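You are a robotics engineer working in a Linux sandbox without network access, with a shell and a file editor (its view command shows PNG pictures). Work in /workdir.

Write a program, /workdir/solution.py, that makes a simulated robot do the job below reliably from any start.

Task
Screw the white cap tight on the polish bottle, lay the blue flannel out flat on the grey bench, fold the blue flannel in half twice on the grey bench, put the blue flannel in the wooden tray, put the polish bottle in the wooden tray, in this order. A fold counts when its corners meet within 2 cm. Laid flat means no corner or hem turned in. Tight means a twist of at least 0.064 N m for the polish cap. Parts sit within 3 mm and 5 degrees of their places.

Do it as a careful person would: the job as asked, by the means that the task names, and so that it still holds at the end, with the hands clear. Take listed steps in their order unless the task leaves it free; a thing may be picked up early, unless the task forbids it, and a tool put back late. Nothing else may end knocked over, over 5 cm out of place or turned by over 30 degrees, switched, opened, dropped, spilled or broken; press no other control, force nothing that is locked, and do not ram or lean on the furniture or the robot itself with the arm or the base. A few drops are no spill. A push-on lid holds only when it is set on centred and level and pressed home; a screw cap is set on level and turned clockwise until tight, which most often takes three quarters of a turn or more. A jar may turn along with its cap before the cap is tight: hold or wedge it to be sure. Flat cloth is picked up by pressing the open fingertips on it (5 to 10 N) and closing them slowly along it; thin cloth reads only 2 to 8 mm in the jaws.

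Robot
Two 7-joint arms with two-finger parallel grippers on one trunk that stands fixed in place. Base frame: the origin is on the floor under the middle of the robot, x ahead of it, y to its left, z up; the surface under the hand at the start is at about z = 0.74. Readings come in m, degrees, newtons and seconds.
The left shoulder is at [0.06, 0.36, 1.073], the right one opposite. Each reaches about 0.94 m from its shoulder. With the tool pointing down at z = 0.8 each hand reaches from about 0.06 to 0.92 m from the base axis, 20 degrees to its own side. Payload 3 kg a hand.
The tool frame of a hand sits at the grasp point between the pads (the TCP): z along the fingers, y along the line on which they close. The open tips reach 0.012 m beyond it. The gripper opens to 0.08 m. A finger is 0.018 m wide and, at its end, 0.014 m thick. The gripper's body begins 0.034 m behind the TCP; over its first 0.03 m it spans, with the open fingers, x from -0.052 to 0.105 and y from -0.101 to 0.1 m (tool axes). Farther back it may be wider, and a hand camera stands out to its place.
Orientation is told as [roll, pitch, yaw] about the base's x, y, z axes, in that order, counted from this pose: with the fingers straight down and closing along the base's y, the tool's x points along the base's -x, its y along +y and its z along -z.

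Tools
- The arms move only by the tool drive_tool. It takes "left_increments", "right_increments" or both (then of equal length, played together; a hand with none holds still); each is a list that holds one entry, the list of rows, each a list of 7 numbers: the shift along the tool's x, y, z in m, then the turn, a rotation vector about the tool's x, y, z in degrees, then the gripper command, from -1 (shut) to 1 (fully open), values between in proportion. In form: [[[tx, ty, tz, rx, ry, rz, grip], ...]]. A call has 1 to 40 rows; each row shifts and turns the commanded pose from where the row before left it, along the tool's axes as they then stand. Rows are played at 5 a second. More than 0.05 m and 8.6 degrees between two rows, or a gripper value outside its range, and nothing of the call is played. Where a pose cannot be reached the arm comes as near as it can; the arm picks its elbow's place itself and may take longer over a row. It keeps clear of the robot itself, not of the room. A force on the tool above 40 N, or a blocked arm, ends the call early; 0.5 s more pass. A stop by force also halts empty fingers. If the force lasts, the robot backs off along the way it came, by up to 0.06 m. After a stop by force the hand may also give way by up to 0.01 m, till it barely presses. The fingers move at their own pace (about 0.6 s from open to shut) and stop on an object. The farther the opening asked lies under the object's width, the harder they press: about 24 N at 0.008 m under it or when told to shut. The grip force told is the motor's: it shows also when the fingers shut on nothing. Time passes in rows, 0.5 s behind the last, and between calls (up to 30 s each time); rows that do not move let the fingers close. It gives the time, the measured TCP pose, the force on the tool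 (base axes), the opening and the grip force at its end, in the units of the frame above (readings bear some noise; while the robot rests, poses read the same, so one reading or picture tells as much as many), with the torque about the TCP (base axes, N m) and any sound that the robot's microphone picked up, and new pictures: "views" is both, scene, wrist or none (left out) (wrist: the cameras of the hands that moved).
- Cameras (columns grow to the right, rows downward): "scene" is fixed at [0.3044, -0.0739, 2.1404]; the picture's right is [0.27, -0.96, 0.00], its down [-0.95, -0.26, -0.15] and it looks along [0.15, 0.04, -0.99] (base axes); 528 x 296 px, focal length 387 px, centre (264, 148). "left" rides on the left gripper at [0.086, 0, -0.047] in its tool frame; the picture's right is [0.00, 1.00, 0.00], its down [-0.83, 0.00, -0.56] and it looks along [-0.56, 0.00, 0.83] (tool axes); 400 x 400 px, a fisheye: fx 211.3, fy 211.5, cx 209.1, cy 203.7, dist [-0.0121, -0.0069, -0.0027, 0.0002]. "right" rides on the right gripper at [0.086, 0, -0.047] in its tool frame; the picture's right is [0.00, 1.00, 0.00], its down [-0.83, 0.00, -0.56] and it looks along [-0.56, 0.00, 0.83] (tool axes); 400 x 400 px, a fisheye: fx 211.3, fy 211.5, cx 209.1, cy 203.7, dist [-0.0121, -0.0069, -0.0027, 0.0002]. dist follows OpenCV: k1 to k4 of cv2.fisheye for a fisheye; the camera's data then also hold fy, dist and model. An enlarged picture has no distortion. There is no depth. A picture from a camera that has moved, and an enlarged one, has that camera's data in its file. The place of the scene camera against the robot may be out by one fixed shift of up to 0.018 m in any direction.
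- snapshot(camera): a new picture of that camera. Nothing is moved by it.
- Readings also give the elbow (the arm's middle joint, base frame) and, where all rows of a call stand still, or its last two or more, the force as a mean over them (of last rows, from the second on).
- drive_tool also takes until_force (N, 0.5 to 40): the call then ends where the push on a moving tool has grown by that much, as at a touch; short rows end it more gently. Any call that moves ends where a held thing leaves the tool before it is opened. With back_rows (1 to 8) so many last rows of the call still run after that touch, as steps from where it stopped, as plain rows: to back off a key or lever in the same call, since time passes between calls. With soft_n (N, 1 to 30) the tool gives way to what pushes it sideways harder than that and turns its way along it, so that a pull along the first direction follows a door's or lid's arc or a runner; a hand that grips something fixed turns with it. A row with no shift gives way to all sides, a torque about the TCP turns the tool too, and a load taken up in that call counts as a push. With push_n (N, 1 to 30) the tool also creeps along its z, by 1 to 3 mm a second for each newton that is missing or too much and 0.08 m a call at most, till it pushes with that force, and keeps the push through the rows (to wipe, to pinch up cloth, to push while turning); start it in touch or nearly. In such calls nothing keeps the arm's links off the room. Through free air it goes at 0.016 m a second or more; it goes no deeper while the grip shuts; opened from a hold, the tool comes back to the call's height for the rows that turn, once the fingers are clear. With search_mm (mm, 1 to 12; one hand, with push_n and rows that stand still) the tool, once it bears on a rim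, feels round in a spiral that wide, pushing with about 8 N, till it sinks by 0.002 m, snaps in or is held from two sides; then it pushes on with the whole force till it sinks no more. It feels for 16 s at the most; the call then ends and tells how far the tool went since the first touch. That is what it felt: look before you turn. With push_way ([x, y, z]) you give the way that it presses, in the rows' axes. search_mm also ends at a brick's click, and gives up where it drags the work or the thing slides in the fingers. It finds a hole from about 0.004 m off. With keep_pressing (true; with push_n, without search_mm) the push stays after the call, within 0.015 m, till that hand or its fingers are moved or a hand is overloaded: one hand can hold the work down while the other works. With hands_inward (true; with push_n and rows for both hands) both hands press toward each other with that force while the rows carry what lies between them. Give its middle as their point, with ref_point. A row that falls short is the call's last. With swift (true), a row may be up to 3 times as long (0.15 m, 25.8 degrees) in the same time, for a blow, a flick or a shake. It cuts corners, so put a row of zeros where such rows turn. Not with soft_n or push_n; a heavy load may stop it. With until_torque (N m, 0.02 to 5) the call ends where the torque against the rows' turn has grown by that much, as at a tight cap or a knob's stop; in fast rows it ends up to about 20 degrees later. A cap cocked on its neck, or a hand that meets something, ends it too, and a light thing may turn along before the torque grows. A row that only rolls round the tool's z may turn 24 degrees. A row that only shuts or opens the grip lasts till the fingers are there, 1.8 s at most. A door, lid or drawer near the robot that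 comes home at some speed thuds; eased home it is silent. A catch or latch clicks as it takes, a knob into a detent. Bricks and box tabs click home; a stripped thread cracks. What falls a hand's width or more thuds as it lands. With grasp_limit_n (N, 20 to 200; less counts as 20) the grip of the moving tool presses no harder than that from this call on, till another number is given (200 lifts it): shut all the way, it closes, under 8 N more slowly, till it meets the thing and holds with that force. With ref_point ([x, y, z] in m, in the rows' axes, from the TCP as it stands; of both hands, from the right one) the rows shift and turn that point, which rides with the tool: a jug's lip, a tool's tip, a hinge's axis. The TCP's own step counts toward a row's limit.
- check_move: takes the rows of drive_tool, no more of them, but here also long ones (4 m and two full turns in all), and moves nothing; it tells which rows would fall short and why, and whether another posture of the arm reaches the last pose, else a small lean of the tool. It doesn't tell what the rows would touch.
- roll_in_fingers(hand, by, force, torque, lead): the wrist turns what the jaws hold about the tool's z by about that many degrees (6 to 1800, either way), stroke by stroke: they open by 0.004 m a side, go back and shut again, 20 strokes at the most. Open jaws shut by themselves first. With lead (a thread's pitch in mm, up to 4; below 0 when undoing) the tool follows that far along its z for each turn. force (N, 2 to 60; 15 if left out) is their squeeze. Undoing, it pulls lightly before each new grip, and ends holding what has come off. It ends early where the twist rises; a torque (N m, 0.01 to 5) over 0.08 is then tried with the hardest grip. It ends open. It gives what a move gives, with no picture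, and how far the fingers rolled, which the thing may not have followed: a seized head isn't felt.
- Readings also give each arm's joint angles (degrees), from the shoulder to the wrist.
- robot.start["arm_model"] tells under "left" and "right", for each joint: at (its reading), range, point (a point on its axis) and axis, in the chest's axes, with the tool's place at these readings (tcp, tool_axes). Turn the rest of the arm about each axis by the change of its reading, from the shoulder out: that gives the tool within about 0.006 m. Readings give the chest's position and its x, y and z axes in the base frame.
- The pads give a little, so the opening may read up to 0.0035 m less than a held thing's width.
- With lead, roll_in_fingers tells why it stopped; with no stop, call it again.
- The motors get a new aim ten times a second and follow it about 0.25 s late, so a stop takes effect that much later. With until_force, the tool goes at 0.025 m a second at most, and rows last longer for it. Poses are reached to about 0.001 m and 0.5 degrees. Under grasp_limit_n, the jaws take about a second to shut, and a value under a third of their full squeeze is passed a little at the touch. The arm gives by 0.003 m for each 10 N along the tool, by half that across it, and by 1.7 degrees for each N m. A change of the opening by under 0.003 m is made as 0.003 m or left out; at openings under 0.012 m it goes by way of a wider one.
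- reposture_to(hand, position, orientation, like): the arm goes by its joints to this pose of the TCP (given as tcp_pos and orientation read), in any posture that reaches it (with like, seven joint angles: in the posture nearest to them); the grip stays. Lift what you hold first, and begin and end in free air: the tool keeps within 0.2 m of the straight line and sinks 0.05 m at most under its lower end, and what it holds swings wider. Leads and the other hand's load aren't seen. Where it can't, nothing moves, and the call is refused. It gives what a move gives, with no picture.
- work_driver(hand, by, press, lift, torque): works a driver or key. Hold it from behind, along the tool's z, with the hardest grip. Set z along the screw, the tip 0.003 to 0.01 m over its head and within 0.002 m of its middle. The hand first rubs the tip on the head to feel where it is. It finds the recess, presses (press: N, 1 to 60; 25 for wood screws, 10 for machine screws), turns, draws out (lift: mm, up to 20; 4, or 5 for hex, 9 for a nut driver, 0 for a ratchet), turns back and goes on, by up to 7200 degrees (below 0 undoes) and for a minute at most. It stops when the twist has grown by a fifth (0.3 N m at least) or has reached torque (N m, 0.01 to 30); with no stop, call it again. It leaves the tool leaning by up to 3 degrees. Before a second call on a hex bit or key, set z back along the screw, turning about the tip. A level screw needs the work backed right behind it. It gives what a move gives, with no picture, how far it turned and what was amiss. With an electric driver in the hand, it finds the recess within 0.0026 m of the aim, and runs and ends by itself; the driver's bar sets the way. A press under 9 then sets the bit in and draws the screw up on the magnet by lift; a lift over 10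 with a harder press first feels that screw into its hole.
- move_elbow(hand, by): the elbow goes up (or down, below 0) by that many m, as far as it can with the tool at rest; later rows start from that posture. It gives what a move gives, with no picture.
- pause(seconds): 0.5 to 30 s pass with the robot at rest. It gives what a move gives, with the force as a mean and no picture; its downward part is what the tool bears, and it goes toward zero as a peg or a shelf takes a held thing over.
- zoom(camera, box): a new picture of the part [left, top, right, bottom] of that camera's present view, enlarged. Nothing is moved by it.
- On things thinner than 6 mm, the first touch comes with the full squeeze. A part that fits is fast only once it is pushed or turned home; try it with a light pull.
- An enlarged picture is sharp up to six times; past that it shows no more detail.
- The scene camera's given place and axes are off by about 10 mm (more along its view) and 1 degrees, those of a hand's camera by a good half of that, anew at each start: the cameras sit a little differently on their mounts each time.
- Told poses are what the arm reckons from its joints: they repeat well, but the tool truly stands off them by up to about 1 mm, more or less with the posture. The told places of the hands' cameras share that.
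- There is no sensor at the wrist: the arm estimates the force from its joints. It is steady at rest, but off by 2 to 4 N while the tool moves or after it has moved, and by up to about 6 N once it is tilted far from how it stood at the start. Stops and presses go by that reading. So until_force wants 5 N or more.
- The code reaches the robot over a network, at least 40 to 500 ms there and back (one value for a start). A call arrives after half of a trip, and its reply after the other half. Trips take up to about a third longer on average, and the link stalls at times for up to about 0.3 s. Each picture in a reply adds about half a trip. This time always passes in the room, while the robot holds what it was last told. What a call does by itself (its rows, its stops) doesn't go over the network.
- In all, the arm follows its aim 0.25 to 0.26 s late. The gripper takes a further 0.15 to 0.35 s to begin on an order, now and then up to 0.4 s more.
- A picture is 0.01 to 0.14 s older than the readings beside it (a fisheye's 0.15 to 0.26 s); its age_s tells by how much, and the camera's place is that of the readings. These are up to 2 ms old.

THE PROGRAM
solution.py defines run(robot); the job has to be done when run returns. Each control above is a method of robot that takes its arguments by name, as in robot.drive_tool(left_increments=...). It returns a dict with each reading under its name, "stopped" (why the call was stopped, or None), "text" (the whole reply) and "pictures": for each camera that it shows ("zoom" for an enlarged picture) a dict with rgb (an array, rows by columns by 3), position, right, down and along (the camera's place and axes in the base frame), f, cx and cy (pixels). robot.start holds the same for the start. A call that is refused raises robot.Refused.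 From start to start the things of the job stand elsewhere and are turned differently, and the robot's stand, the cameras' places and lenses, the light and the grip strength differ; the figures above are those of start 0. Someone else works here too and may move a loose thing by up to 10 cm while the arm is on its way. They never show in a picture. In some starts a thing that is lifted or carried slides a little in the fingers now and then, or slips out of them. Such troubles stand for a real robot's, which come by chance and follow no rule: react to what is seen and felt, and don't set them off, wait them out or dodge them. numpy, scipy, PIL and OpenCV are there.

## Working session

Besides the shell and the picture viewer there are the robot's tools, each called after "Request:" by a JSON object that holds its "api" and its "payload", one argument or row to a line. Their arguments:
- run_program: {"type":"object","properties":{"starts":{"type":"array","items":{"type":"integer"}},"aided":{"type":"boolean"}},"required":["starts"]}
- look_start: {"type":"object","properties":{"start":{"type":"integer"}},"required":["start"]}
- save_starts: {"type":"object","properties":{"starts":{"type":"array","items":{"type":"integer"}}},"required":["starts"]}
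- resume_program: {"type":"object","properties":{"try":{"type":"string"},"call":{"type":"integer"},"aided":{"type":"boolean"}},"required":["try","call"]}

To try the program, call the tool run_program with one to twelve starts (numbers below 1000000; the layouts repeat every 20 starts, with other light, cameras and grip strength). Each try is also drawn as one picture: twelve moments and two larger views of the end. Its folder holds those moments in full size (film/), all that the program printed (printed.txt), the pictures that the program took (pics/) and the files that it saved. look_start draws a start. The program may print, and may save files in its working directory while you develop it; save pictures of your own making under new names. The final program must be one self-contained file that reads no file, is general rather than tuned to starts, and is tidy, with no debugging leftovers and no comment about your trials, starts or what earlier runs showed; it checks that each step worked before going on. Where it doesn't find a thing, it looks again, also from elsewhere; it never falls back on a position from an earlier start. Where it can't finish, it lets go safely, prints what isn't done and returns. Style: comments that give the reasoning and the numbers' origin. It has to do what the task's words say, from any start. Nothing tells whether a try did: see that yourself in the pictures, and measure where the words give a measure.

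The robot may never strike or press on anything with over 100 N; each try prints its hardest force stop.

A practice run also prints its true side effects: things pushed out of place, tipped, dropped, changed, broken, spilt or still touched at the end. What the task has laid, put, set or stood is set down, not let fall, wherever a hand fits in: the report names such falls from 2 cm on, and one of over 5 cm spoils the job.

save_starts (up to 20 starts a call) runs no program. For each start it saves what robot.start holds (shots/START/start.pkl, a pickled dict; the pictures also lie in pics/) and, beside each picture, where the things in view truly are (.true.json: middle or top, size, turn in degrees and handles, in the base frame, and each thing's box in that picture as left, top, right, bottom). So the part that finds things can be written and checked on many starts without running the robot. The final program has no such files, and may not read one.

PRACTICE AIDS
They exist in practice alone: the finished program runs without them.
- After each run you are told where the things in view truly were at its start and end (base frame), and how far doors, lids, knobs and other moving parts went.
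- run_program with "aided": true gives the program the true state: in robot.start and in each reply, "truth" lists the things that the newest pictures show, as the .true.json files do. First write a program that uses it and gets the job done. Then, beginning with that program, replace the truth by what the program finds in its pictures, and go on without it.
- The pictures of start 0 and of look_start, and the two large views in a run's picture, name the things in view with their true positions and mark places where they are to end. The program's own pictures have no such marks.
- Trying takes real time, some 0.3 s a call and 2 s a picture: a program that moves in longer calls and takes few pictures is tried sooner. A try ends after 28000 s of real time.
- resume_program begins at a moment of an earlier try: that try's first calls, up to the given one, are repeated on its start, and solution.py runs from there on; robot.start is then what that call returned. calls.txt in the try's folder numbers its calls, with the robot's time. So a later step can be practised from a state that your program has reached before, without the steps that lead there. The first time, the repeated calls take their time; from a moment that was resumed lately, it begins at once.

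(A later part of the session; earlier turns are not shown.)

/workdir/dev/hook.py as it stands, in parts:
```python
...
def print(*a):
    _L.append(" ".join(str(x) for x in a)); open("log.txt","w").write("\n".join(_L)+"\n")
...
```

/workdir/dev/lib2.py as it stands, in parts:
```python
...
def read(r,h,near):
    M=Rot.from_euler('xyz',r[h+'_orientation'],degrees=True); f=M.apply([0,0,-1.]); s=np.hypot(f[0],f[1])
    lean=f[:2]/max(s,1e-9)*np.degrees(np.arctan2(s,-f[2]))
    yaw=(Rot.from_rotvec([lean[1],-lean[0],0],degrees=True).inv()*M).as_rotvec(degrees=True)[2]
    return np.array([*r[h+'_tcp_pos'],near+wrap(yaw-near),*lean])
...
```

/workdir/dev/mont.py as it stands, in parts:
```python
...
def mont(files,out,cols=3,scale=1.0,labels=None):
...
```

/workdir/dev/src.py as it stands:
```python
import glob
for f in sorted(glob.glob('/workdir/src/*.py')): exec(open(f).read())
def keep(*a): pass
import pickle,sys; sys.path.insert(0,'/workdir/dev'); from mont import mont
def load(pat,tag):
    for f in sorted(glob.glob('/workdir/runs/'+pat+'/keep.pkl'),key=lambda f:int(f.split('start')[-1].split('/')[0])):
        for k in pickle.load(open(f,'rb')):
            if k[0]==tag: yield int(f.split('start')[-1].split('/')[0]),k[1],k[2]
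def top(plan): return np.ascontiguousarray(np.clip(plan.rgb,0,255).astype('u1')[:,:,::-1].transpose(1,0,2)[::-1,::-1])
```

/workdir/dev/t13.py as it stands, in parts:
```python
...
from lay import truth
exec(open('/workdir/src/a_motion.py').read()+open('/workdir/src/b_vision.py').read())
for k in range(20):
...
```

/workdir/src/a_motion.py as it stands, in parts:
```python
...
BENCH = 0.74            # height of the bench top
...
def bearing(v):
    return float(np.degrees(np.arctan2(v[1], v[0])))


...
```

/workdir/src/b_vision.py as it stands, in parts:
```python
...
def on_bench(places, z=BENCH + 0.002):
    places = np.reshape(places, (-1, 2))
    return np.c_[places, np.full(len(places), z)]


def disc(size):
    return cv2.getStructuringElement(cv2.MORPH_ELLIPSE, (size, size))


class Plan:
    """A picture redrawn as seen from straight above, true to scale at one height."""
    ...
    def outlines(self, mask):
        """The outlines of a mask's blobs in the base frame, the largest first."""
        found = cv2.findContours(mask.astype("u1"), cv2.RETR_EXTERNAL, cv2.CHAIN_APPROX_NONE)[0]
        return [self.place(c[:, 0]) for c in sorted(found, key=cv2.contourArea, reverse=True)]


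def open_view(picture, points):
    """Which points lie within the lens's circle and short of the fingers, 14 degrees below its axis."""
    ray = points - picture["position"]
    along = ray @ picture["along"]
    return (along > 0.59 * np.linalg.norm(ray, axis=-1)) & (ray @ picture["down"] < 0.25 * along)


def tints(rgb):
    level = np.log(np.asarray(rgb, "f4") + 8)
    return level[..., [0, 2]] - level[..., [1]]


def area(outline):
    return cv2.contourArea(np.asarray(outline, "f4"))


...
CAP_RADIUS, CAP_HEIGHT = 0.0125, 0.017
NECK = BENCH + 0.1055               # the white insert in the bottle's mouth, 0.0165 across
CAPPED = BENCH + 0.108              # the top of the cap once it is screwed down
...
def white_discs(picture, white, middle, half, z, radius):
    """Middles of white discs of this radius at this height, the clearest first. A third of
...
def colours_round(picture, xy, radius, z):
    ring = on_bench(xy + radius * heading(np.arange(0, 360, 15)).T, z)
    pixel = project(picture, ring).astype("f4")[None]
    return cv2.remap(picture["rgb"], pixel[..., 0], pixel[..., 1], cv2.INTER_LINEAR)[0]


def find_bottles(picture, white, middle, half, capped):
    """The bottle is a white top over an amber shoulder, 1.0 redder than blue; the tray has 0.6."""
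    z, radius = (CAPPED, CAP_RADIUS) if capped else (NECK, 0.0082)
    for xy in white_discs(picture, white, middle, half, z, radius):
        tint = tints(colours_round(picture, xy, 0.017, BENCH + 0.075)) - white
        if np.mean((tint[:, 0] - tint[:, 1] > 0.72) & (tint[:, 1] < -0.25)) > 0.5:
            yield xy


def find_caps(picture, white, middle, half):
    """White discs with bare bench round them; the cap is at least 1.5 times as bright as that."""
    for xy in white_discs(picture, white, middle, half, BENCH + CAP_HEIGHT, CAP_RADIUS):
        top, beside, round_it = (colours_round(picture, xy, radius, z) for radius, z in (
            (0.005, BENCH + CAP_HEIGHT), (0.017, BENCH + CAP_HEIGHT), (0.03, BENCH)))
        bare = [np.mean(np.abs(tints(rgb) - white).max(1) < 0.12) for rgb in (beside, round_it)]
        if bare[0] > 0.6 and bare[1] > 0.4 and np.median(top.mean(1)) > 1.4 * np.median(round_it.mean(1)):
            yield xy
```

```bash
cd /workdir && cat > dev/t22.py <<'E'
exec(open('/workdir/dev/src.py').read())
ims=[];lab=[]
for pat in ('060_start966','060_start972','060_start976'):
  n=0
  for tag in ('home','search'):
    for s,th,T in load(pat,tag):
        pic,white,q,xy=th
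        c=T['polish cap']
        if c['tilt']<45: continue
        t=np.array(c['centre'][:2])
        p=Plan([pic],t,0.04,0.755,0.0004)
        if p.seen.mean()<0.6 or n>=6: continue
        n+=1
        ims.append(np.ascontiguousarray(np.clip(p.rgb,0,255).astype('u1')[:,:,::-1])); lab.append('%d %s z%.2f %d'%(s,tag,pic['position'][2],c['tilt']))
mont(ims,'dev/m.png',6,1,lab)
for s,th,T in load('060_start966','search'): print(T['polish cap']); break
for s,th,T in list(load('060_start960','home'))[-2:]:
    pic,white,q,xy=th; print(q,xy,white_discs(pic,white,q[:2],0.06,CAPPED,CAP_RADIUS),white_discs(pic,white,q[:2],0.06,CAPPED+0.005,CAP_RADIUS))
E
python3 dev/t22.py
```

```text
{'name': 'polish cap', 'centre': [0.361, -0.361, 0.753], 'size': [0.025, 0.025, 0.017], 'yaw': -112.0, 'tilt': 90, 'foot_top_z': [0.74, 0.766]}
[ 7.55335947e-01  1.14209916e-02  8.93000000e-01 -2.66250752e+01
  0.00000000e+00  0.00000000e+00] None [array([0.74619653, 0.01542896])] [array([0.74844215, 0.01338987])]
[ 7.56548273e-01  9.48087256e-03  8.93000000e-01 -2.67125931e+01
  0.00000000e+00  0.00000000e+00] None [array([0.74349193, 0.01444931])] [array([0.73613905, 0.01725953])]
```

View /workdir/dev/m.png

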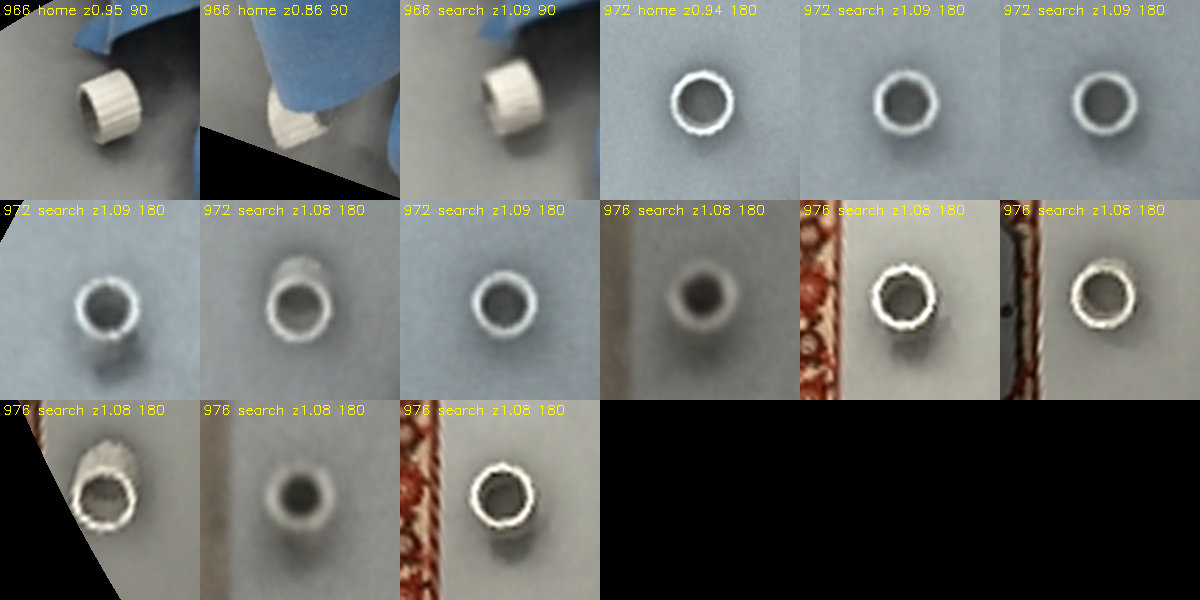

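```bash
cd /workdir && cp -r src dev/src_060 && cat > dev/t23.py <<'E'
exec(open('/workdir/dev/src.py').read())
def spots(picture, white, middle, half, dbg=False):
    plan = Plan([picture], middle, half, BENCH + 0.015)
    blue = np.clip(plan.rgb[..., 2], 0, 255).astype("u1")
    blue[~plan.seen]=np.median(blue[plan.seen]) if plan.seen.any() else 0
    lighter = (cv2.GaussianBlur(blue, (0, 0), 0.8) + 8.0) / (cv2.medianBlur(blue, 61) + 8.0)
    plain = plan.seen & (np.abs(plan.tint(white)).max(2) < 0.15)
    mask = cv2.morphologyEx((plain & (lighter > TH)).astype("u1"), cv2.MORPH_CLOSE, disc(5))
    for outline in plan.outlines(mask):
        xy, sides, turn = cv2.minAreaRect((1000*outline).astype("f4"))
        xy=np.array(xy)/1000; sides=np.array(sides)/1000
        if not (0.014 < min(sides) and max(sides) < 0.042): continue
        d=np.linalg.norm(plan.xy-xy,axis=-1)
        inner=d<0.005; body=d<0.012; ring=(d>0.024)&(d<0.032)
        hull=cv2.contourArea(cv2.convexHull((1000*outline).astype('f4')))
        tint=plan.tint(white)
        bench=plain&(lighter>0.6)&(lighter<1.15)
        yield xy,sides,np.median(lighter[inner]),np.percentile(lighter[body],90),bench[ring].mean(),hull/sides.prod()/1e6,plain[body].mean(),plan.seen[ring].mean()
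TH=float(sys.argv[1])
def show(s,pic,white,mid,half,T,tag):
    c=T.get('polish cap'); t=np.array(c['centre'][:2]) if c else np.array([.44,.05]); front=T['grey bench']['top'][0]-.435
    vis=c and c['centre'][2]<0.77 and np.abs(t-mid).max()<half-0.02 and open_view(pic,on_bench(t,0.755))[0]
    o=''; ok=False
    for xy,sides,cen,top,bench,fill,pl,seen in spots(pic,white,mid,half):
        if xy[0]<front: continue
        e=np.linalg.norm(xy-t); ok|=e<0.02
        o+=' |%s %d,%d c%.2f t%.2f b%.2f f%.2f p%.2f s%.1f'%('OK%d'%(1000*e) if e<0.02 else 'X',*(1000*sides),cen,top,bench,fill,pl,seen)
    if o or vis: print(s,tag,c and c['tilt'],'MISS' if vis and not ok else '',o)
for s,th,T in load('030*','over'):
    pics,white=th; front=T['grey bench']['top'][0]-.435; ty=T['care tray']['top'][1]
    for h in HANDS: show(s,pics[h],white[h],np.array((front+0.14,ty-0.02)),0.33,T,'o')
n={}
for s,th,T in load('060*','search'):
    n[s]=n.get(s,0)+1
    if n[s]<7: show(s,th[0],th[1],th[2],0.2,T,'s')
E
python3 dev/t23.py 1.12
```

```text
0 o 0   |OK0 24,24 c1.56 t1.60 b1.00 f0.81 p1.00 s1.0
0 o 0   |OK1 26,24 c1.57 t1.64 b1.00 f0.81 p1.00 s1.0 |X 21,21 c1.91 t2.02 b0.65 f0.80 p0.83 s1.0
2 o 0   |OK3 24,26 c1.66 t1.69 b1.00 f0.85 p1.00 s1.0 |X 22,21 c1.38 t1.54 b0.69 f0.79 p0.96 s1.0 |X 21,30 c1.27 t1.30 b0.60 f0.68 p0.78 s1.0
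2 o 0   |OK4 26,26 c1.65 t1.68 b1.00 f0.82 p1.00 s1.0 |X 25,24 c2.86 t3.42 b0.38 f0.80 p1.00 s1.0 |X 28,20 c1.41 t1.44 b0.60 f0.78 p0.94 s1.0 |X 36,21 c1.55 t1.59 b0.26 f0.58 p0.85 s0.7
3 o 0   |OK2 24,24 c1.53 t1.59 b1.00 f0.79 p1.00 s1.0 |X 33,28 c1.07 t1.44 b0.44 f0.55 p1.00 s0.7 |X 24,41 c1.41 t1.46 b0.49 f0.77 p0.43 s1.0
3 o 0   |OK7 27,25 c1.56 t1.58 b1.00 f0.80 p1.00 s1.0 |X 24,25 c1.15 t1.16 b0.63 f0.68 p0.99 s0.6 |X 18,32 c1.17 t1.27 b0.61 f0.64 p0.95 s0.6 |X 16,20 c1.15 t1.15 b0.64 f0.63 p1.00 s1.0
4 o 0   |OK3 24,25 c1.73 t1.78 b1.00 f0.81 p1.00 s1.0 |X 22,20 c1.36 t1.47 b0.70 f0.78 p0.98 s1.0 |X 15,38 c1.26 t1.28 b0.45 f0.59 p0.59 s0.5
4 o 0 MISS 
6 o 0   |OK2 24,24 c1.58 t1.62 b0.97 f0.81 p1.00 s1.0 |X 26,23 c1.19 t1.23 b0.57 f0.76 p0.96 s1.0
6 o 0   |X 22,21 c2.12 t2.41 b0.76 f0.81 p0.88 s1.0 |X 19,14 c1.15 t1.16 b0.52 f0.77 p0.99 s1.0
8 o 0 MISS  |X 25,40 c1.12 t1.19 b0.40 f0.72 p0.99 s1.0 |X 21,20 c2.26 t2.55 b0.55 f0.84 p0.83 s1.0
8 o 0 MISS 
11 o 0   |OK1 25,25 c1.58 t1.62 b1.00 f0.84 p1.00 s1.0 |X 22,21 c1.91 t2.08 b0.43 f0.82 p0.96 s1.0 |X 34,28 c1.08 t1.34 b0.42 f0.54 p1.00 s0.7 |X 19,28 c1.22 t1.29 b0.49 f0.75 p0.62 s1.0
11 o 0   |OK3 38,25 c1.55 t1.55 b1.00 f0.77 p1.00 s1.0 |X 27,30 c2.57 t2.76 b0.39 f0.78 p1.00 s1.0 |X 14,32 c1.16 t1.19 b0.58 f0.63 p0.85 s0.6
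12 o 0   |OK6 26,25 c1.49 t1.53 b1.00 f0.80 p1.00 s1.0 |X 22,24 c1.75 t1.87 b0.66 f0.82 p0.99 s1.0 |X 20,39 c1.27 t1.32 b0.37 f0.53 p0.84 s0.6 |X 19,34 c1.14 t1.15 b0.60 f0.67 p1.00 s1.0
12 o 0   |OK6 28,25 c1.59 t1.63 b1.00 f0.81 p1.00 s1.0 |X 22,23 c1.69 t1.83 b0.67 f0.82 p1.00 s1.0 |X 17,35 c1.17 t1.25 b0.59 f0.65 p0.89 s0.6
15 o 0   |OK2 24,24 c1.59 t1.61 b1.00 f0.83 p1.00 s1.0
15 o 0   |X 29,31 c1.39 t1.50 b0.67 f0.81 p0.96 s1.0
16 o 0   |OK3 24,25 c1.53 t1.58 b1.00 f0.82 p1.00 s1.0 |X 34,20 c1.29 t1.43 b0.70 f0.87 p0.85 s1.0 |X 21,24 c3.48 t3.97 b0.25 f0.79 p0.94 s1.0 |X 20,41 c1.50 t1.52 b0.36 f0.51 p0.83 s0.6 |X 15,27 c1.26 t1.27 b0.47 f0.79 p0.84 s1.0
16 o 0   |OK1 26,24 c1.59 t1.61 b1.00 f0.81 p1.00 s1.0 |X 23,22 c1.90 t2.12 b0.50 f0.83 p1.00 s1.0
17 o 0   |X 21,21 c1.66 t1.86 b0.65 f0.79 p0.86 s1.0
17 o 0   |OK2 23,25 c1.50 t1.54 b1.00 f0.80 p1.00 s1.0
19 o 0   |OK4 25,25 c1.66 t1.72 b1.00 f0.80 p1.00 s1.0 |X 30,27 c1.06 t1.57 b0.44 f0.53 p1.00 s0.7 |X 21,22 c1.37 t1.42 b0.76 f0.81 p1.00 s1.0
19 o 0   |OK1 27,28 c1.60 t1.71 b1.00 f0.79 p1.00 s1.0 |X 20,20 c1.78 t2.08 b0.64 f0.86 p0.85 s1.0
960 s 0   |X 35,40 c2.83 t3.62 b0.19 f0.79 p1.00 s1.0 |OK9 14,33 c2.89 t2.98 b0.00 f0.81 p0.53 s1.0
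960 s 0   |X 35,39 c2.87 t3.66 b0.19 f0.79 p1.00 s1.0 |OK10 14,33 c2.81 t2.95 b0.00 f0.81 p0.52 s1.0 |X 31,14 c2.04 t2.11 b0.02 f0.64 p0.13 s1.0
960 s 0   |X 34,39 c2.97 t3.59 b0.18 f0.81 p1.00 s1.0 |OK12 14,33 c2.91 t3.05 b0.00 f0.80 p0.52 s1.0
960 s 0   |X 35,39 c2.76 t3.55 b0.19 f0.80 p1.00 s1.0 |OK11 14,33 c2.60 t2.74 b0.00 f0.80 p0.51 s1.0 |X 34,15 c2.04 t2.09 b0.02 f0.62 p0.12 s1.0
960 s 0   |X 34,39 c3.04 t3.77 b0.19 f0.81 p1.00 s1.0
962 s 0   |X 24,40 c1.27 t1.30 b0.54 f0.75 p0.99 s1.0 |OK2 25,24 c1.70 t1.76 b1.00 f0.80 p1.00 s1.0 |X 22,23 c1.61 t1.82 b0.63 f0.82 p0.98 s1.0 |X 19,27 c1.16 t1.19 b0.57 f0.81 p0.98 s1.0
965 s 0   |OK18 33,36 c1.74 t1.80 b0.64 f0.82 p1.00 s1.0
965 s 0   |X 38,38 c1.72 t1.79 b0.62 f0.78 p1.00 s1.0
965 s 0   |OK19 34,36 c1.64 t1.71 b0.62 f0.80 p1.00 s1.0
966 s 90   |X 22,22 c2.28 t3.14 b0.50 f0.82 p0.96 s1.0 |OK7 22,18 c1.66 t1.74 b0.74 f0.87 p1.00 s1.0
968 s 0   |X 22,23 c2.53 t2.78 b0.50 f0.81 p0.96 s1.0 |X 28,15 c1.17 t1.18 b0.45 f0.80 p0.96 s1.0
968 s 0   |X 21,22 c2.55 t2.84 b0.49 f0.81 p0.95 s1.0 |X 26,17 c1.17 t1.20 b0.43 f0.78 p1.00 s1.0 |X 22,22 c1.15 t1.16 b0.41 f0.79 p1.00 s1.0
968 s 0   |X 31,31 c1.26 t1.30 b0.44 f0.74 p0.96 s1.0 |X 23,23 c2.80 t3.12 b0.39 f0.81 p0.99 s1.0 |X 28,18 c1.14 t1.19 b0.33 f0.71 p0.85 s1.0
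968 s 0 MISS 
968 s 0   |X 17,16 c1.12 t1.15 b0.80 f0.75 p1.00 s1.0
968 s 0 MISS 
972 s 180   |X 35,18 c1.16 t1.18 b0.79 f0.74 p1.00 s1.0 |X 21,21 c2.09 t2.21 b0.59 f0.81 p0.91 s1.0 |OK2 23,25 c0.53 t1.24 b1.00 f0.82 p1.00 s1.0 |X 14,14 c1.14 t1.14 b0.46 f0.69 p1.00 s1.0
972 s 180 MISS  |X 22,22 c1.90 t2.04 b0.63 f0.80 p0.93 s1.0
972 s 180   |X 29,22 c1.29 t1.31 b0.72 f0.75 p0.91 s1.0
972 s 180   |OK2 24,24 c0.50 t1.28 b1.00 f0.80 p1.00 s1.0 |X 22,21 c2.11 t2.26 b0.60 f0.79 p0.92 s1.0 |X 18,14 c1.14 t1.14 b0.47 f0.74 p0.99 s1.0
973 s 0   |X 35,41 c2.21 t3.25 b0.22 f0.80 p1.00 s1.0
976 s 180   |X 23,23 c2.25 t2.39 b0.59 f0.80 p0.99 s1.0 |X 18,20 c1.11 t1.14 b0.40 f0.79 p0.99 s1.0
976 s 180   |X 24,23 c1.99 t2.22 b0.62 f0.82 p0.98 s1.0
976 s 180 MISS  |X 23,22 c2.14 t2.35 b0.62 f0.79 p0.99 s1.0 |X 16,35 c1.15 t1.16 b0.66 f0.78 p1.00 s1.0
976 s 180 MISS 
976 s 180   |X 22,23 c2.29 t2.42 b0.60 f0.80 p0.98 s1.0 |X 15,31 c1.11 t1.14 b0.45 f0.75 p1.00 s1.0
```

```bash
cd /workdir && python3 - <<'E'
import re
p='src/b_vision.py'; s=open(p).read()
i=s.index('def find_caps(')
s=s[:i]+'''class Cap:
    """A spot that may be the cap. Seen from straight above it is `upright` if it is a full disc;
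    on its side it is a block, whose short side has the bearing `axis`."""

    def __init__(self, outline, plan, lighter):
        box = cv2.boxPoints(cv2.minAreaRect(1000 * outline.astype("f4"))) / 1000
        short, long = sorted(np.diff(box[:3], axis=0), key=np.linalg.norm)
        self.xy, self.sides = box.mean(0), np.linalg.norm([short, long], axis=1)
        away = np.linalg.norm(plan.xy - self.xy, axis=-1)
        middle, rim = np.median(lighter[away < 0.005]), np.percentile(lighter[abs(away - 0.011) < 0.0015], 60)
        hollow = middle < 0.7 * rim
        self.axis = None if hollow or self.sides[0] > 0.0215 else bearing(short)
        self.upright = not hollow and self.axis is None
        # The cap is 1.5 times as light as the bench and lies apart; the bottle's white top has amber round it.
        round_it = plan.seen & (abs(away - 0.025) < 0.007)
        self.likely = ((rim > 1.03 if hollow else middle > 1.4) and round_it.any()
                       and np.mean(abs(lighter[round_it] - 0.9) < 0.3) > 0.7)


def find_caps(picture, white, middle, half):
    """Untinted spots of the cap's size: light ones, and dark ones for its inside."""
    plan = Plan([picture], middle, half, BENCH + CAP_HEIGHT)
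    if not plan.seen.any():
        return
    blue = np.where(plan.seen, plan.rgb[..., 2], np.median(plan.rgb[plan.seen, 2])).clip(0, 255).astype("u1")
    lighter = (cv2.GaussianBlur(blue, (0, 0), 0.8) + 8.0) / (cv2.medianBlur(blue, 61) + 8.0)
    tint = plan.tint(white)
    plain = plan.seen & (np.abs(tint).max(2) < 0.15)
    bottle = cv2.dilate(cv2.erode(amber(tint).astype("u1"), disc(5)), disc(11)) > 0
    for mask in (lighter > 1.25, lighter < 0.75):
        for outline in plan.outlines(cv2.morphologyEx((plain & mask & ~bottle).astype("u1"), cv2.MORPH_CLOSE, disc(3))):
            if 0.012 ** 2 < area(cv2.convexHull(outline.astype("f4"))) < 0.033 ** 2:
                cap = Cap(outline, plan, lighter)
                if cap.likely and 0.013 < cap.sides[0] and cap.sides[1] < 0.04:
                    yield cap
'''
s=s.replace('''def find_bottles(picture, white, middle, half, capped):
    """The bottle is a white top over an amber shoulder, 1.0 redder than blue; the tray has 0.6."""
    z, radius = (CAPPED, CAP_RADIUS) if capped else (NECK, 0.0082)
    for xy in white_discs(picture, white, middle, half, z, radius):
        tint = tints(colours_round(picture, xy, 0.017, BENCH + 0.075)) - white
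        if np.mean((tint[:, 0] - tint[:, 1] > 0.72) & (tint[:, 1] < -0.25)) > 0.5:
            yield xy
''','''def amber(tint):
    """The bottle is 1.0 redder than blue; the tray has 0.6."""
    return (tint[..., 0] - tint[..., 1] > 0.72) & (tint[..., 1] < -0.25)


def find_bottles(picture, white, middle, half, capped, floor=BENCH):
    """The bottle is a white top over an amber shoulder."""
    z, radius = (CAPPED, CAP_RADIUS) if capped else (NECK, 0.0082)
    for xy in white_discs(picture, white, middle, half, z + floor - BENCH, radius):
        if amber(tints(colours_round(picture, xy, 0.017, floor + 0.075)) - white).mean() > 0.5:
            yield xy
''')
open(p,'w').write(s)
E
cat > dev/t23.py <<'E'
exec(open('/workdir/dev/src.py').read())
def show(s,pic,white,mid,half,T,tag):
    c=T.get('polish cap'); t=np.array(c['centre'][:2]) if c else np.array([.44,.05]); front=T['grey bench']['top'][0]-.435
    vis=c and c['centre'][2]<0.77 and np.abs(t-mid).max()<half-0.02 and open_view(pic,on_bench(t,0.755))[0]
    o=''; ok=False
    for cap in find_caps(pic,white,mid,half):
        xy=cap.xy
        if xy[0]<front: continue
        e=np.linalg.norm(xy-t); ok|=e<0.02
        o+=' |%s %d,%d %s'%('OK%d'%(1000*e) if e<0.02 else 'X%.2f,%.2f'%(xy[0]-front,xy[1]-T['care tray']['top'][1]),*(1000*cap.sides),'U' if cap.upright else cap.axis)
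    if o or vis: print(s,tag,c and c['tilt'],'MISS' if vis and not ok else '',o)
for s,th,T in load('030*','over'):
    pics,white=th; front=T['grey bench']['top'][0]-.435; ty=T['care tray']['top'][1]
    for h in HANDS: show(s,pics[h],white[h],np.array((front+0.14,ty-0.02)),0.33,T,'o')
n={}
for s,th,T in load('060*','search'):
    n[s]=n.get(s,0)+1
    if n[s]<9: show(s,th[0],th[1],th[2],0.2,T,'s')
E
time python3 dev/t23.py
```

```text
0 o 0   |OK0 22,23 U
0 o 0   |OK2 23,24 U
2 o 0   |OK3 23,25 U
2 o 0   |OK2 23,24 U |X0.20,-0.03 22,24 U |X0.41,0.14 18,29 -55.00786590576172
3 o 0   |OK1 22,22 U |X0.06,0.24 19,20 -56.30988311767578 |X0.03,0.19 14,18 67.61988830566406
3 o 0   |OK8 23,24 U
4 o 0   |OK2 23,23 U
4 o 0   |OK3 24,24 U |X0.05,-0.08 18,36 60.524139404296875
6 o 0   |OK3 23,23 U
6 o 0   |X0.13,-0.18 18,21 0.0
8 o 0 MISS  |X0.16,-0.01 20,20 0.0
8 o 0 MISS 
11 o 0   |OK1 22,23 U |X0.19,-0.23 21,21 -26.564943313598633
11 o 0   |X0.19,-0.11 23,25 U |OK3 24,25 U
12 o 0   |OK4 22,23 U
12 o 0   |OK6 23,24 U |X0.13,0.12 20,21 0.0
15 o 0   |OK2 22,23 U
16 o 0   |OK4 22,23 U |X0.12,0.08 21,22 U
16 o 0   |OK2 23,23 U
17 o 0   |X0.26,0.14 20,39 -86.42369079589844 |OK2 21,23 U
19 o 0   |OK3 23,24 U
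19 o 0   |OK2 24,25 U
960 s 0   |OK10 13,33 3.691401958465576
960 s 0   |OK11 13,32 3.691392183303833
960 s 0   |OK12 13,33 3.5763421058654785
960 s 0   |OK11 13,33 5.355801105499268
960 s 0   |OK11 13,32 3.691392183303833
962 s 0   |OK2 22,23 U
965 s 0   |X0.15,0.03 32,34 U
965 s 0   |X0.15,0.03 33,34 U
966 s 90   |OK6 16,19 -21.80152130126953
968 s 0 MISS 
968 s 0 MISS 
968 s 0   |OK2 22,23 U
968 s 180   |OK3 14,15 None
972 s 180   |OK2 15,16 None
972 s 180   |OK2 16,16 None
972 s 180   |OK1 13,16 None
972 s 180   |OK2 15,16 None
972 s 180   |OK2 16,17 None
976 s 180   |X0.10,0.12 22,23 U
976 s 180   |OK1 24,24 None |X0.09,0.11 20,38 -79.28683471679688 |OK1 17,17 None
976 s 180   |OK2 23,24 None |OK3 16,16 None
976 s 180   |X0.10,0.12 22,23 U
976 s 180   |X0.09,0.11 20,37 -85.36447143554688 |OK1 23,23 None |OK1 17,18 None
real	0m10.650s
user	0m8.976s
sys	0m1.148s
```

```bash
cd /workdir && python3 - <<'E'
p='src/b_vision.py'; s=open(p).read()
i=s.index('class Cap:')
s=s[:i]+'''class Cap:
    """A spot that may be the cap. Seen from straight above it is `upright` if it is a full disc.
    On its side it is a block, 0.017 m long in the direction `axis`; open end up it is hollow."""

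    def __init__(self, outline, plan, lighter, brown):
        box = cv2.boxPoints(cv2.minAreaRect(1000 * outline.astype("f4"))).astype(float) / 1000
        short, long = sorted(np.diff(box[:3], axis=0), key=np.linalg.norm)
        self.xy, self.sides = box.mean(0), np.linalg.norm([short, long], axis=1)
        away = np.linalg.norm(plan.xy - self.xy, axis=-1)
        middle, rim = np.median(lighter[away < 0.005]), np.percentile(lighter[abs(away - 0.011) < 0.0015], 60)
        hollow = middle < 0.7 * rim
        self.axis = None if hollow or self.sides[0] > 0.0205 else bearing(short)
        self.upright = not hollow and self.axis is None
        # The cap is 1.5 times as light as the bench and lies apart; the bottle's white top has amber by it.
        round_it = plan.seen & (abs(away - 0.025) < 0.007)
        self.likely = ((rim > 1.03 if hollow else middle > 1.4) and brown[away < 0.025].mean() < 0.04
                       and np.sum(abs(lighter[round_it] - 0.9) < 0.3) > 0.7 * round_it.sum())


def find_caps(picture, white, middle, half):
    """Untinted spots of the cap's size: light ones, and dark ones for its inside."""
    plan = Plan([picture], middle, half, BENCH + CAP_HEIGHT)
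    if not plan.seen.any():
        return
    blue = np.where(plan.seen, plan.rgb[..., 2], np.median(plan.rgb[plan.seen, 2])).clip(0, 255).astype("u1")
    lighter = (cv2.GaussianBlur(blue, (0, 0), 0.8) + 8.0) / (cv2.medianBlur(blue, 61) + 8.0)
    tint = plan.tint(white)
    plain = plan.seen & (np.abs(tint).max(2) < 0.15)
    for mask in (lighter > 1.25, lighter < 0.75):
        for outline in plan.outlines(cv2.morphologyEx((plain & mask).astype("u1"), cv2.MORPH_CLOSE, disc(3))):
            if 0.012 ** 2 < area(cv2.convexHull(outline.astype("f4"))) < 0.033 ** 2:
                cap = Cap(outline, plan, lighter, plan.seen & amber(tint))
                if cap.likely and 0.013 < cap.sides[0] and cap.sides[1] < 0.04:
                    yield cap
'''
open(p,'w').write(s)
E
python3 dev/t23.py | grep -E "X|MISS|180| 90"; cat dev/mock.py | head -70
```

```text
2 o 0   |OK2 23,24 U |X0.41,0.14 18,29 -55.0079323301075
8 o 0 MISS 
8 o 0 MISS 
17 o 0   |X0.26,0.14 20,39 -86.42371893381605 |OK2 21,23 U
965 s 0   |X0.15,0.03 32,34 U
965 s 0   |X0.15,0.03 32,35 U
966 s 90   |OK6 16,19 -21.80148634479569
968 s 0 MISS 
968 s 0 MISS 
968 s 180   |OK3 14,15 None
972 s 180   |OK2 15,16 None
972 s 180   |OK2 16,16 None
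972 s 180   |OK1 13,16 None
972 s 180   |OK2 15,16 None
972 s 180   |OK2 16,17 None
976 s 180   |OK1 24,24 None |OK1 17,17 None
976 s 180   |OK2 23,24 None |OK3 16,16 None
976 s 180   |OK1 23,24 None |OK1 17,18 None
# kinematic stand-in for smoke tests: python3 dev/mock.py START
import sys,os,pickle,numpy as np,cv2
sys.path.insert(0,'/workdir/dev'); from lay import truth
from scipy.spatial.transform import Rotation as Rot
START=int(sys.argv[1]); d=f'/tmp/mock/start{START}'; os.makedirs(d,exist_ok=True); os.chdir(d)
S={}; exec(compile(open('/workdir/solution.py').read(),'solution.py','exec'),S)
T=truth(START%20); st=pickle.load(open(f'/workdir/shots/{START%20}/start.pkl','rb'))
W=dict(cloth=np.array(T['blue flannel']['own_corners'])[[3,0,2],:2],bottle=np.array(T['polish bottle']['centre'][:2]),cap=np.array([*T['polish cap']['centre'][:2],.757]) if 'polish cap' in T else np.array([.44,.05,.757]),capped=False,turned=0)
tray=S['Tray'](T['care tray']['top'][:2],T['care tray']['yaw']+90); front=T['grey bench']['top'][0]-.435
def rect(c,yaw,l,w): u=S['heading'](yaw); v=S['leftward'](u); return np.array([c-u*l/2+v*w/2,c-u*l/2-v*w/2,c+u*l/2-v*w/2,c+u*l/2+v*w/2])
def render(p,n):
    px=np.stack(np.meshgrid(np.arange(n),np.arange(n)),-1); q=(px-[p['cx'],p['cy']])/p['f']
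    if p.get('model'): r=np.linalg.norm(q,axis=-1,keepdims=True)+1e-9; v=np.dstack([q/r*np.sin(r),np.cos(r)])
    else: v=np.dstack([q,np.ones((n,n))])
    v=v@np.array([p['right'],p['down'],p['along']]); at=lambda z:p['position'][:2]+v[...,:2]*((z-p['position'][2])/np.minimum(v[...,2:],-1e-3))
    im=np.full((n,n,3),120,'u1'); im[at(.74)[...,0]<front]=(50,40,35); im[tray.outside(at(.765))<0]=(85,55,42)
    xy=at(.742); C=W['cloth']; sd=np.array([(xy-a)@S['leftward'](b-a) for a,b in zip(C,np.roll(C,-1,0))]); im[((sd>0).all(0)|(sd<0).all(0))&(xy[...,0]>front)]=(50,85,130)
    im[np.linalg.norm(at(W['cap'][2])-W['cap'][:2],axis=-1)<.0125]=215
    for z in np.arange(.74,.826,.004): im[np.linalg.norm(at(z)-W['bottle'],axis=-1)<.021]=(95,45,12)
    im[np.linalg.norm(at(.845)-W['bottle'],axis=-1)<.011]=(95,45,12)
    im[np.linalg.norm(at(.848 if W['capped'] else .8455)-W['bottle'],axis=-1)<(.0125 if W['capped'] else .0082)]=215
    return im
class Robot:
    class Refused(Exception): pass
    def __init__(s):
        s.t=0; s.p={h:np.array(st[h+'_tcp_pos']) for h in S['HANDS']}; s.R={h:np.diag([-1.,1,-1]) for h in s.p}; s.w={h:.08 for h in s.p}; s.yaw={h:0. for h in s.p}; s.held={h:None for h in s.p}
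        s.start=dict(st,**s.reply([])); s.start['pictures']=st['pictures']
    def cam(s,h):
        R=s.R[h]; return dict(position=s.p[h]+R@[.086,0,-.047],right=R@[0,1,0],down=R@[-.829,0,-.559],along=R@[-.559,0,.829],f=211.,fy=211.,cx=205.,cy=203.,dist=[0,0,0,0],model='fisheye')
    def reply(s,views,stopped=None,text=''):
        r=dict(time_s=s.t,stopped=stopped,text=text,pictures={})
        for h in s.p:
            r[h+'_tcp_pos']=s.p[h].copy(); r[h+'_orientation']=Rot.from_matrix(s.R[h]@np.diag([-1.,1,-1])).as_euler('xyz',degrees=True); r[h+'_width']=max(s.w[h],{'cap':.024,'bottle':.041,None:.003}[s.held[h]])
            r[h+'_grasp_force']=0; r[h+'_contact_force']=[0,0,0]; r[h+'_ft_torque']=[0,0,0]
            j=S['SIDE'][h]*(s.yaw[h]-S['bearing'](S['outward'](h,s.p[h]))); r[h+'_joint angles']=[0]*6+[j]
            if not -209<j<119: print('JOINT7',h,round(j),sys._getframe(5).f_code.co_name)
            if h in views: c=s.cam(h); r['pictures'][h]=dict(c,rgb=render(c,400))
        C=W['cloth'] if len(W['cloth'])==4 else W['cloth'][[0,1,2,2]]
        r['truth']=[v for k,v in T.items() if k!='blue flannel']+[dict(T['blue flannel'],own_corners=np.c_[C,[.741]*4].tolist())]
        return r
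    def drive_tool(s,views=None,**k):
        hs=[h for h in s.p if h+'_increments' in k]; stop=None
        for h in hs:
            rows=k[h+'_increments'][0]; assert 0<len(rows)<=40; s.t+=.2*len(rows)/len(hs)+.5
            for r in rows:
                r=np.array(r); assert np.linalg.norm(r[:3])<=.05 and abs(r[6])<=1+1e-9 and (np.linalg.norm(r[3:6])<=8.6 or (np.linalg.norm(np.r_[r[:3]*100,r[3:5]])<1e-3 and abs(r[5])<=24)),r
                s.p[h]=s.p[h]+s.R[h]@r[:3]; s.R[h]=s.R[h]@Rot.from_rotvec(r[3:6],degrees=True).as_matrix(); s.yaw[h]-=r[5]; w0=s.w[h]; s.w[h]=(r[6]+1)*.04
                onb=np.linalg.norm(s.p[h][:2]-W['bottle'])<.008; floor=.752
                if s.w[h]<.02<w0 and not s.held[h]:
                    if onb and s.p[h][2]<.83: s.held[h]='bottle'
                    elif np.linalg.norm(s.p[h]-W['cap'])<.012: s.held[h]='cap'
                if s.w[h]>{'cap':.026,'bottle':.043,None:0}[s.held[h]]: s.held[h]=None
                if s.held[h]=='bottle': W['bottle']=s.p[h][:2].copy(); floor=.819+.005*(tray.outside(W['bottle'])<0)
                if s.held[h]=='cap' and not W['capped']:
                    W['cap']=s.p[h]+[0,0,.002]
                    if onb and s.p[h][2]<.852: W['capped']=True
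                if W['capped']: W['cap']=np.append(W['bottle'],.848)
                if onb and s.held[h]=='cap': floor=.8505 if W['turned']<200 else .8475; W['turned']+=r[5]
                elif onb and s.w[h]<.01 and not s.held[h]: floor=.861
                if s.p[h][2]<floor and (k.get('until_force') or k.get('push_n')):
                    s.p[h][2]=floor
                    if k.get('until_force'): stop='the push grew'; break
        return s.reply(hs if views else [],stop)
    def check_move(s,**k): return dict(text='ok')
    def snapshot(s,camera): return s.reply([camera]) if camera!='scene' else dict(s.reply([]),pictures=st['pictures'])
    def pause(s,seconds): return s.reply([])
    def zoom(s,camera,box):
        c=s.cam(camera); q=(np.array([box[0]+box[2],box[1]+box[3]])/2-[c['cx'],c['cy']])/211; r=np.linalg.norm(q)+1e-9
        a=np.append(q/r*np.sin(r),np.cos(r))@np.array([c['right'],c['down'],c['along']]); rt=S['unit'](np.cross(c['down'],a))
        z=dict(position=c['position'],along=a,right=rt,down=np.cross(a,rt),cx=250.,cy=250.,f=250/np.tan((box[2]-box[0])/2/211)); return dict(s.reply([]),pictures={'zoom':dict(z,rgb=render(z,500))})
```

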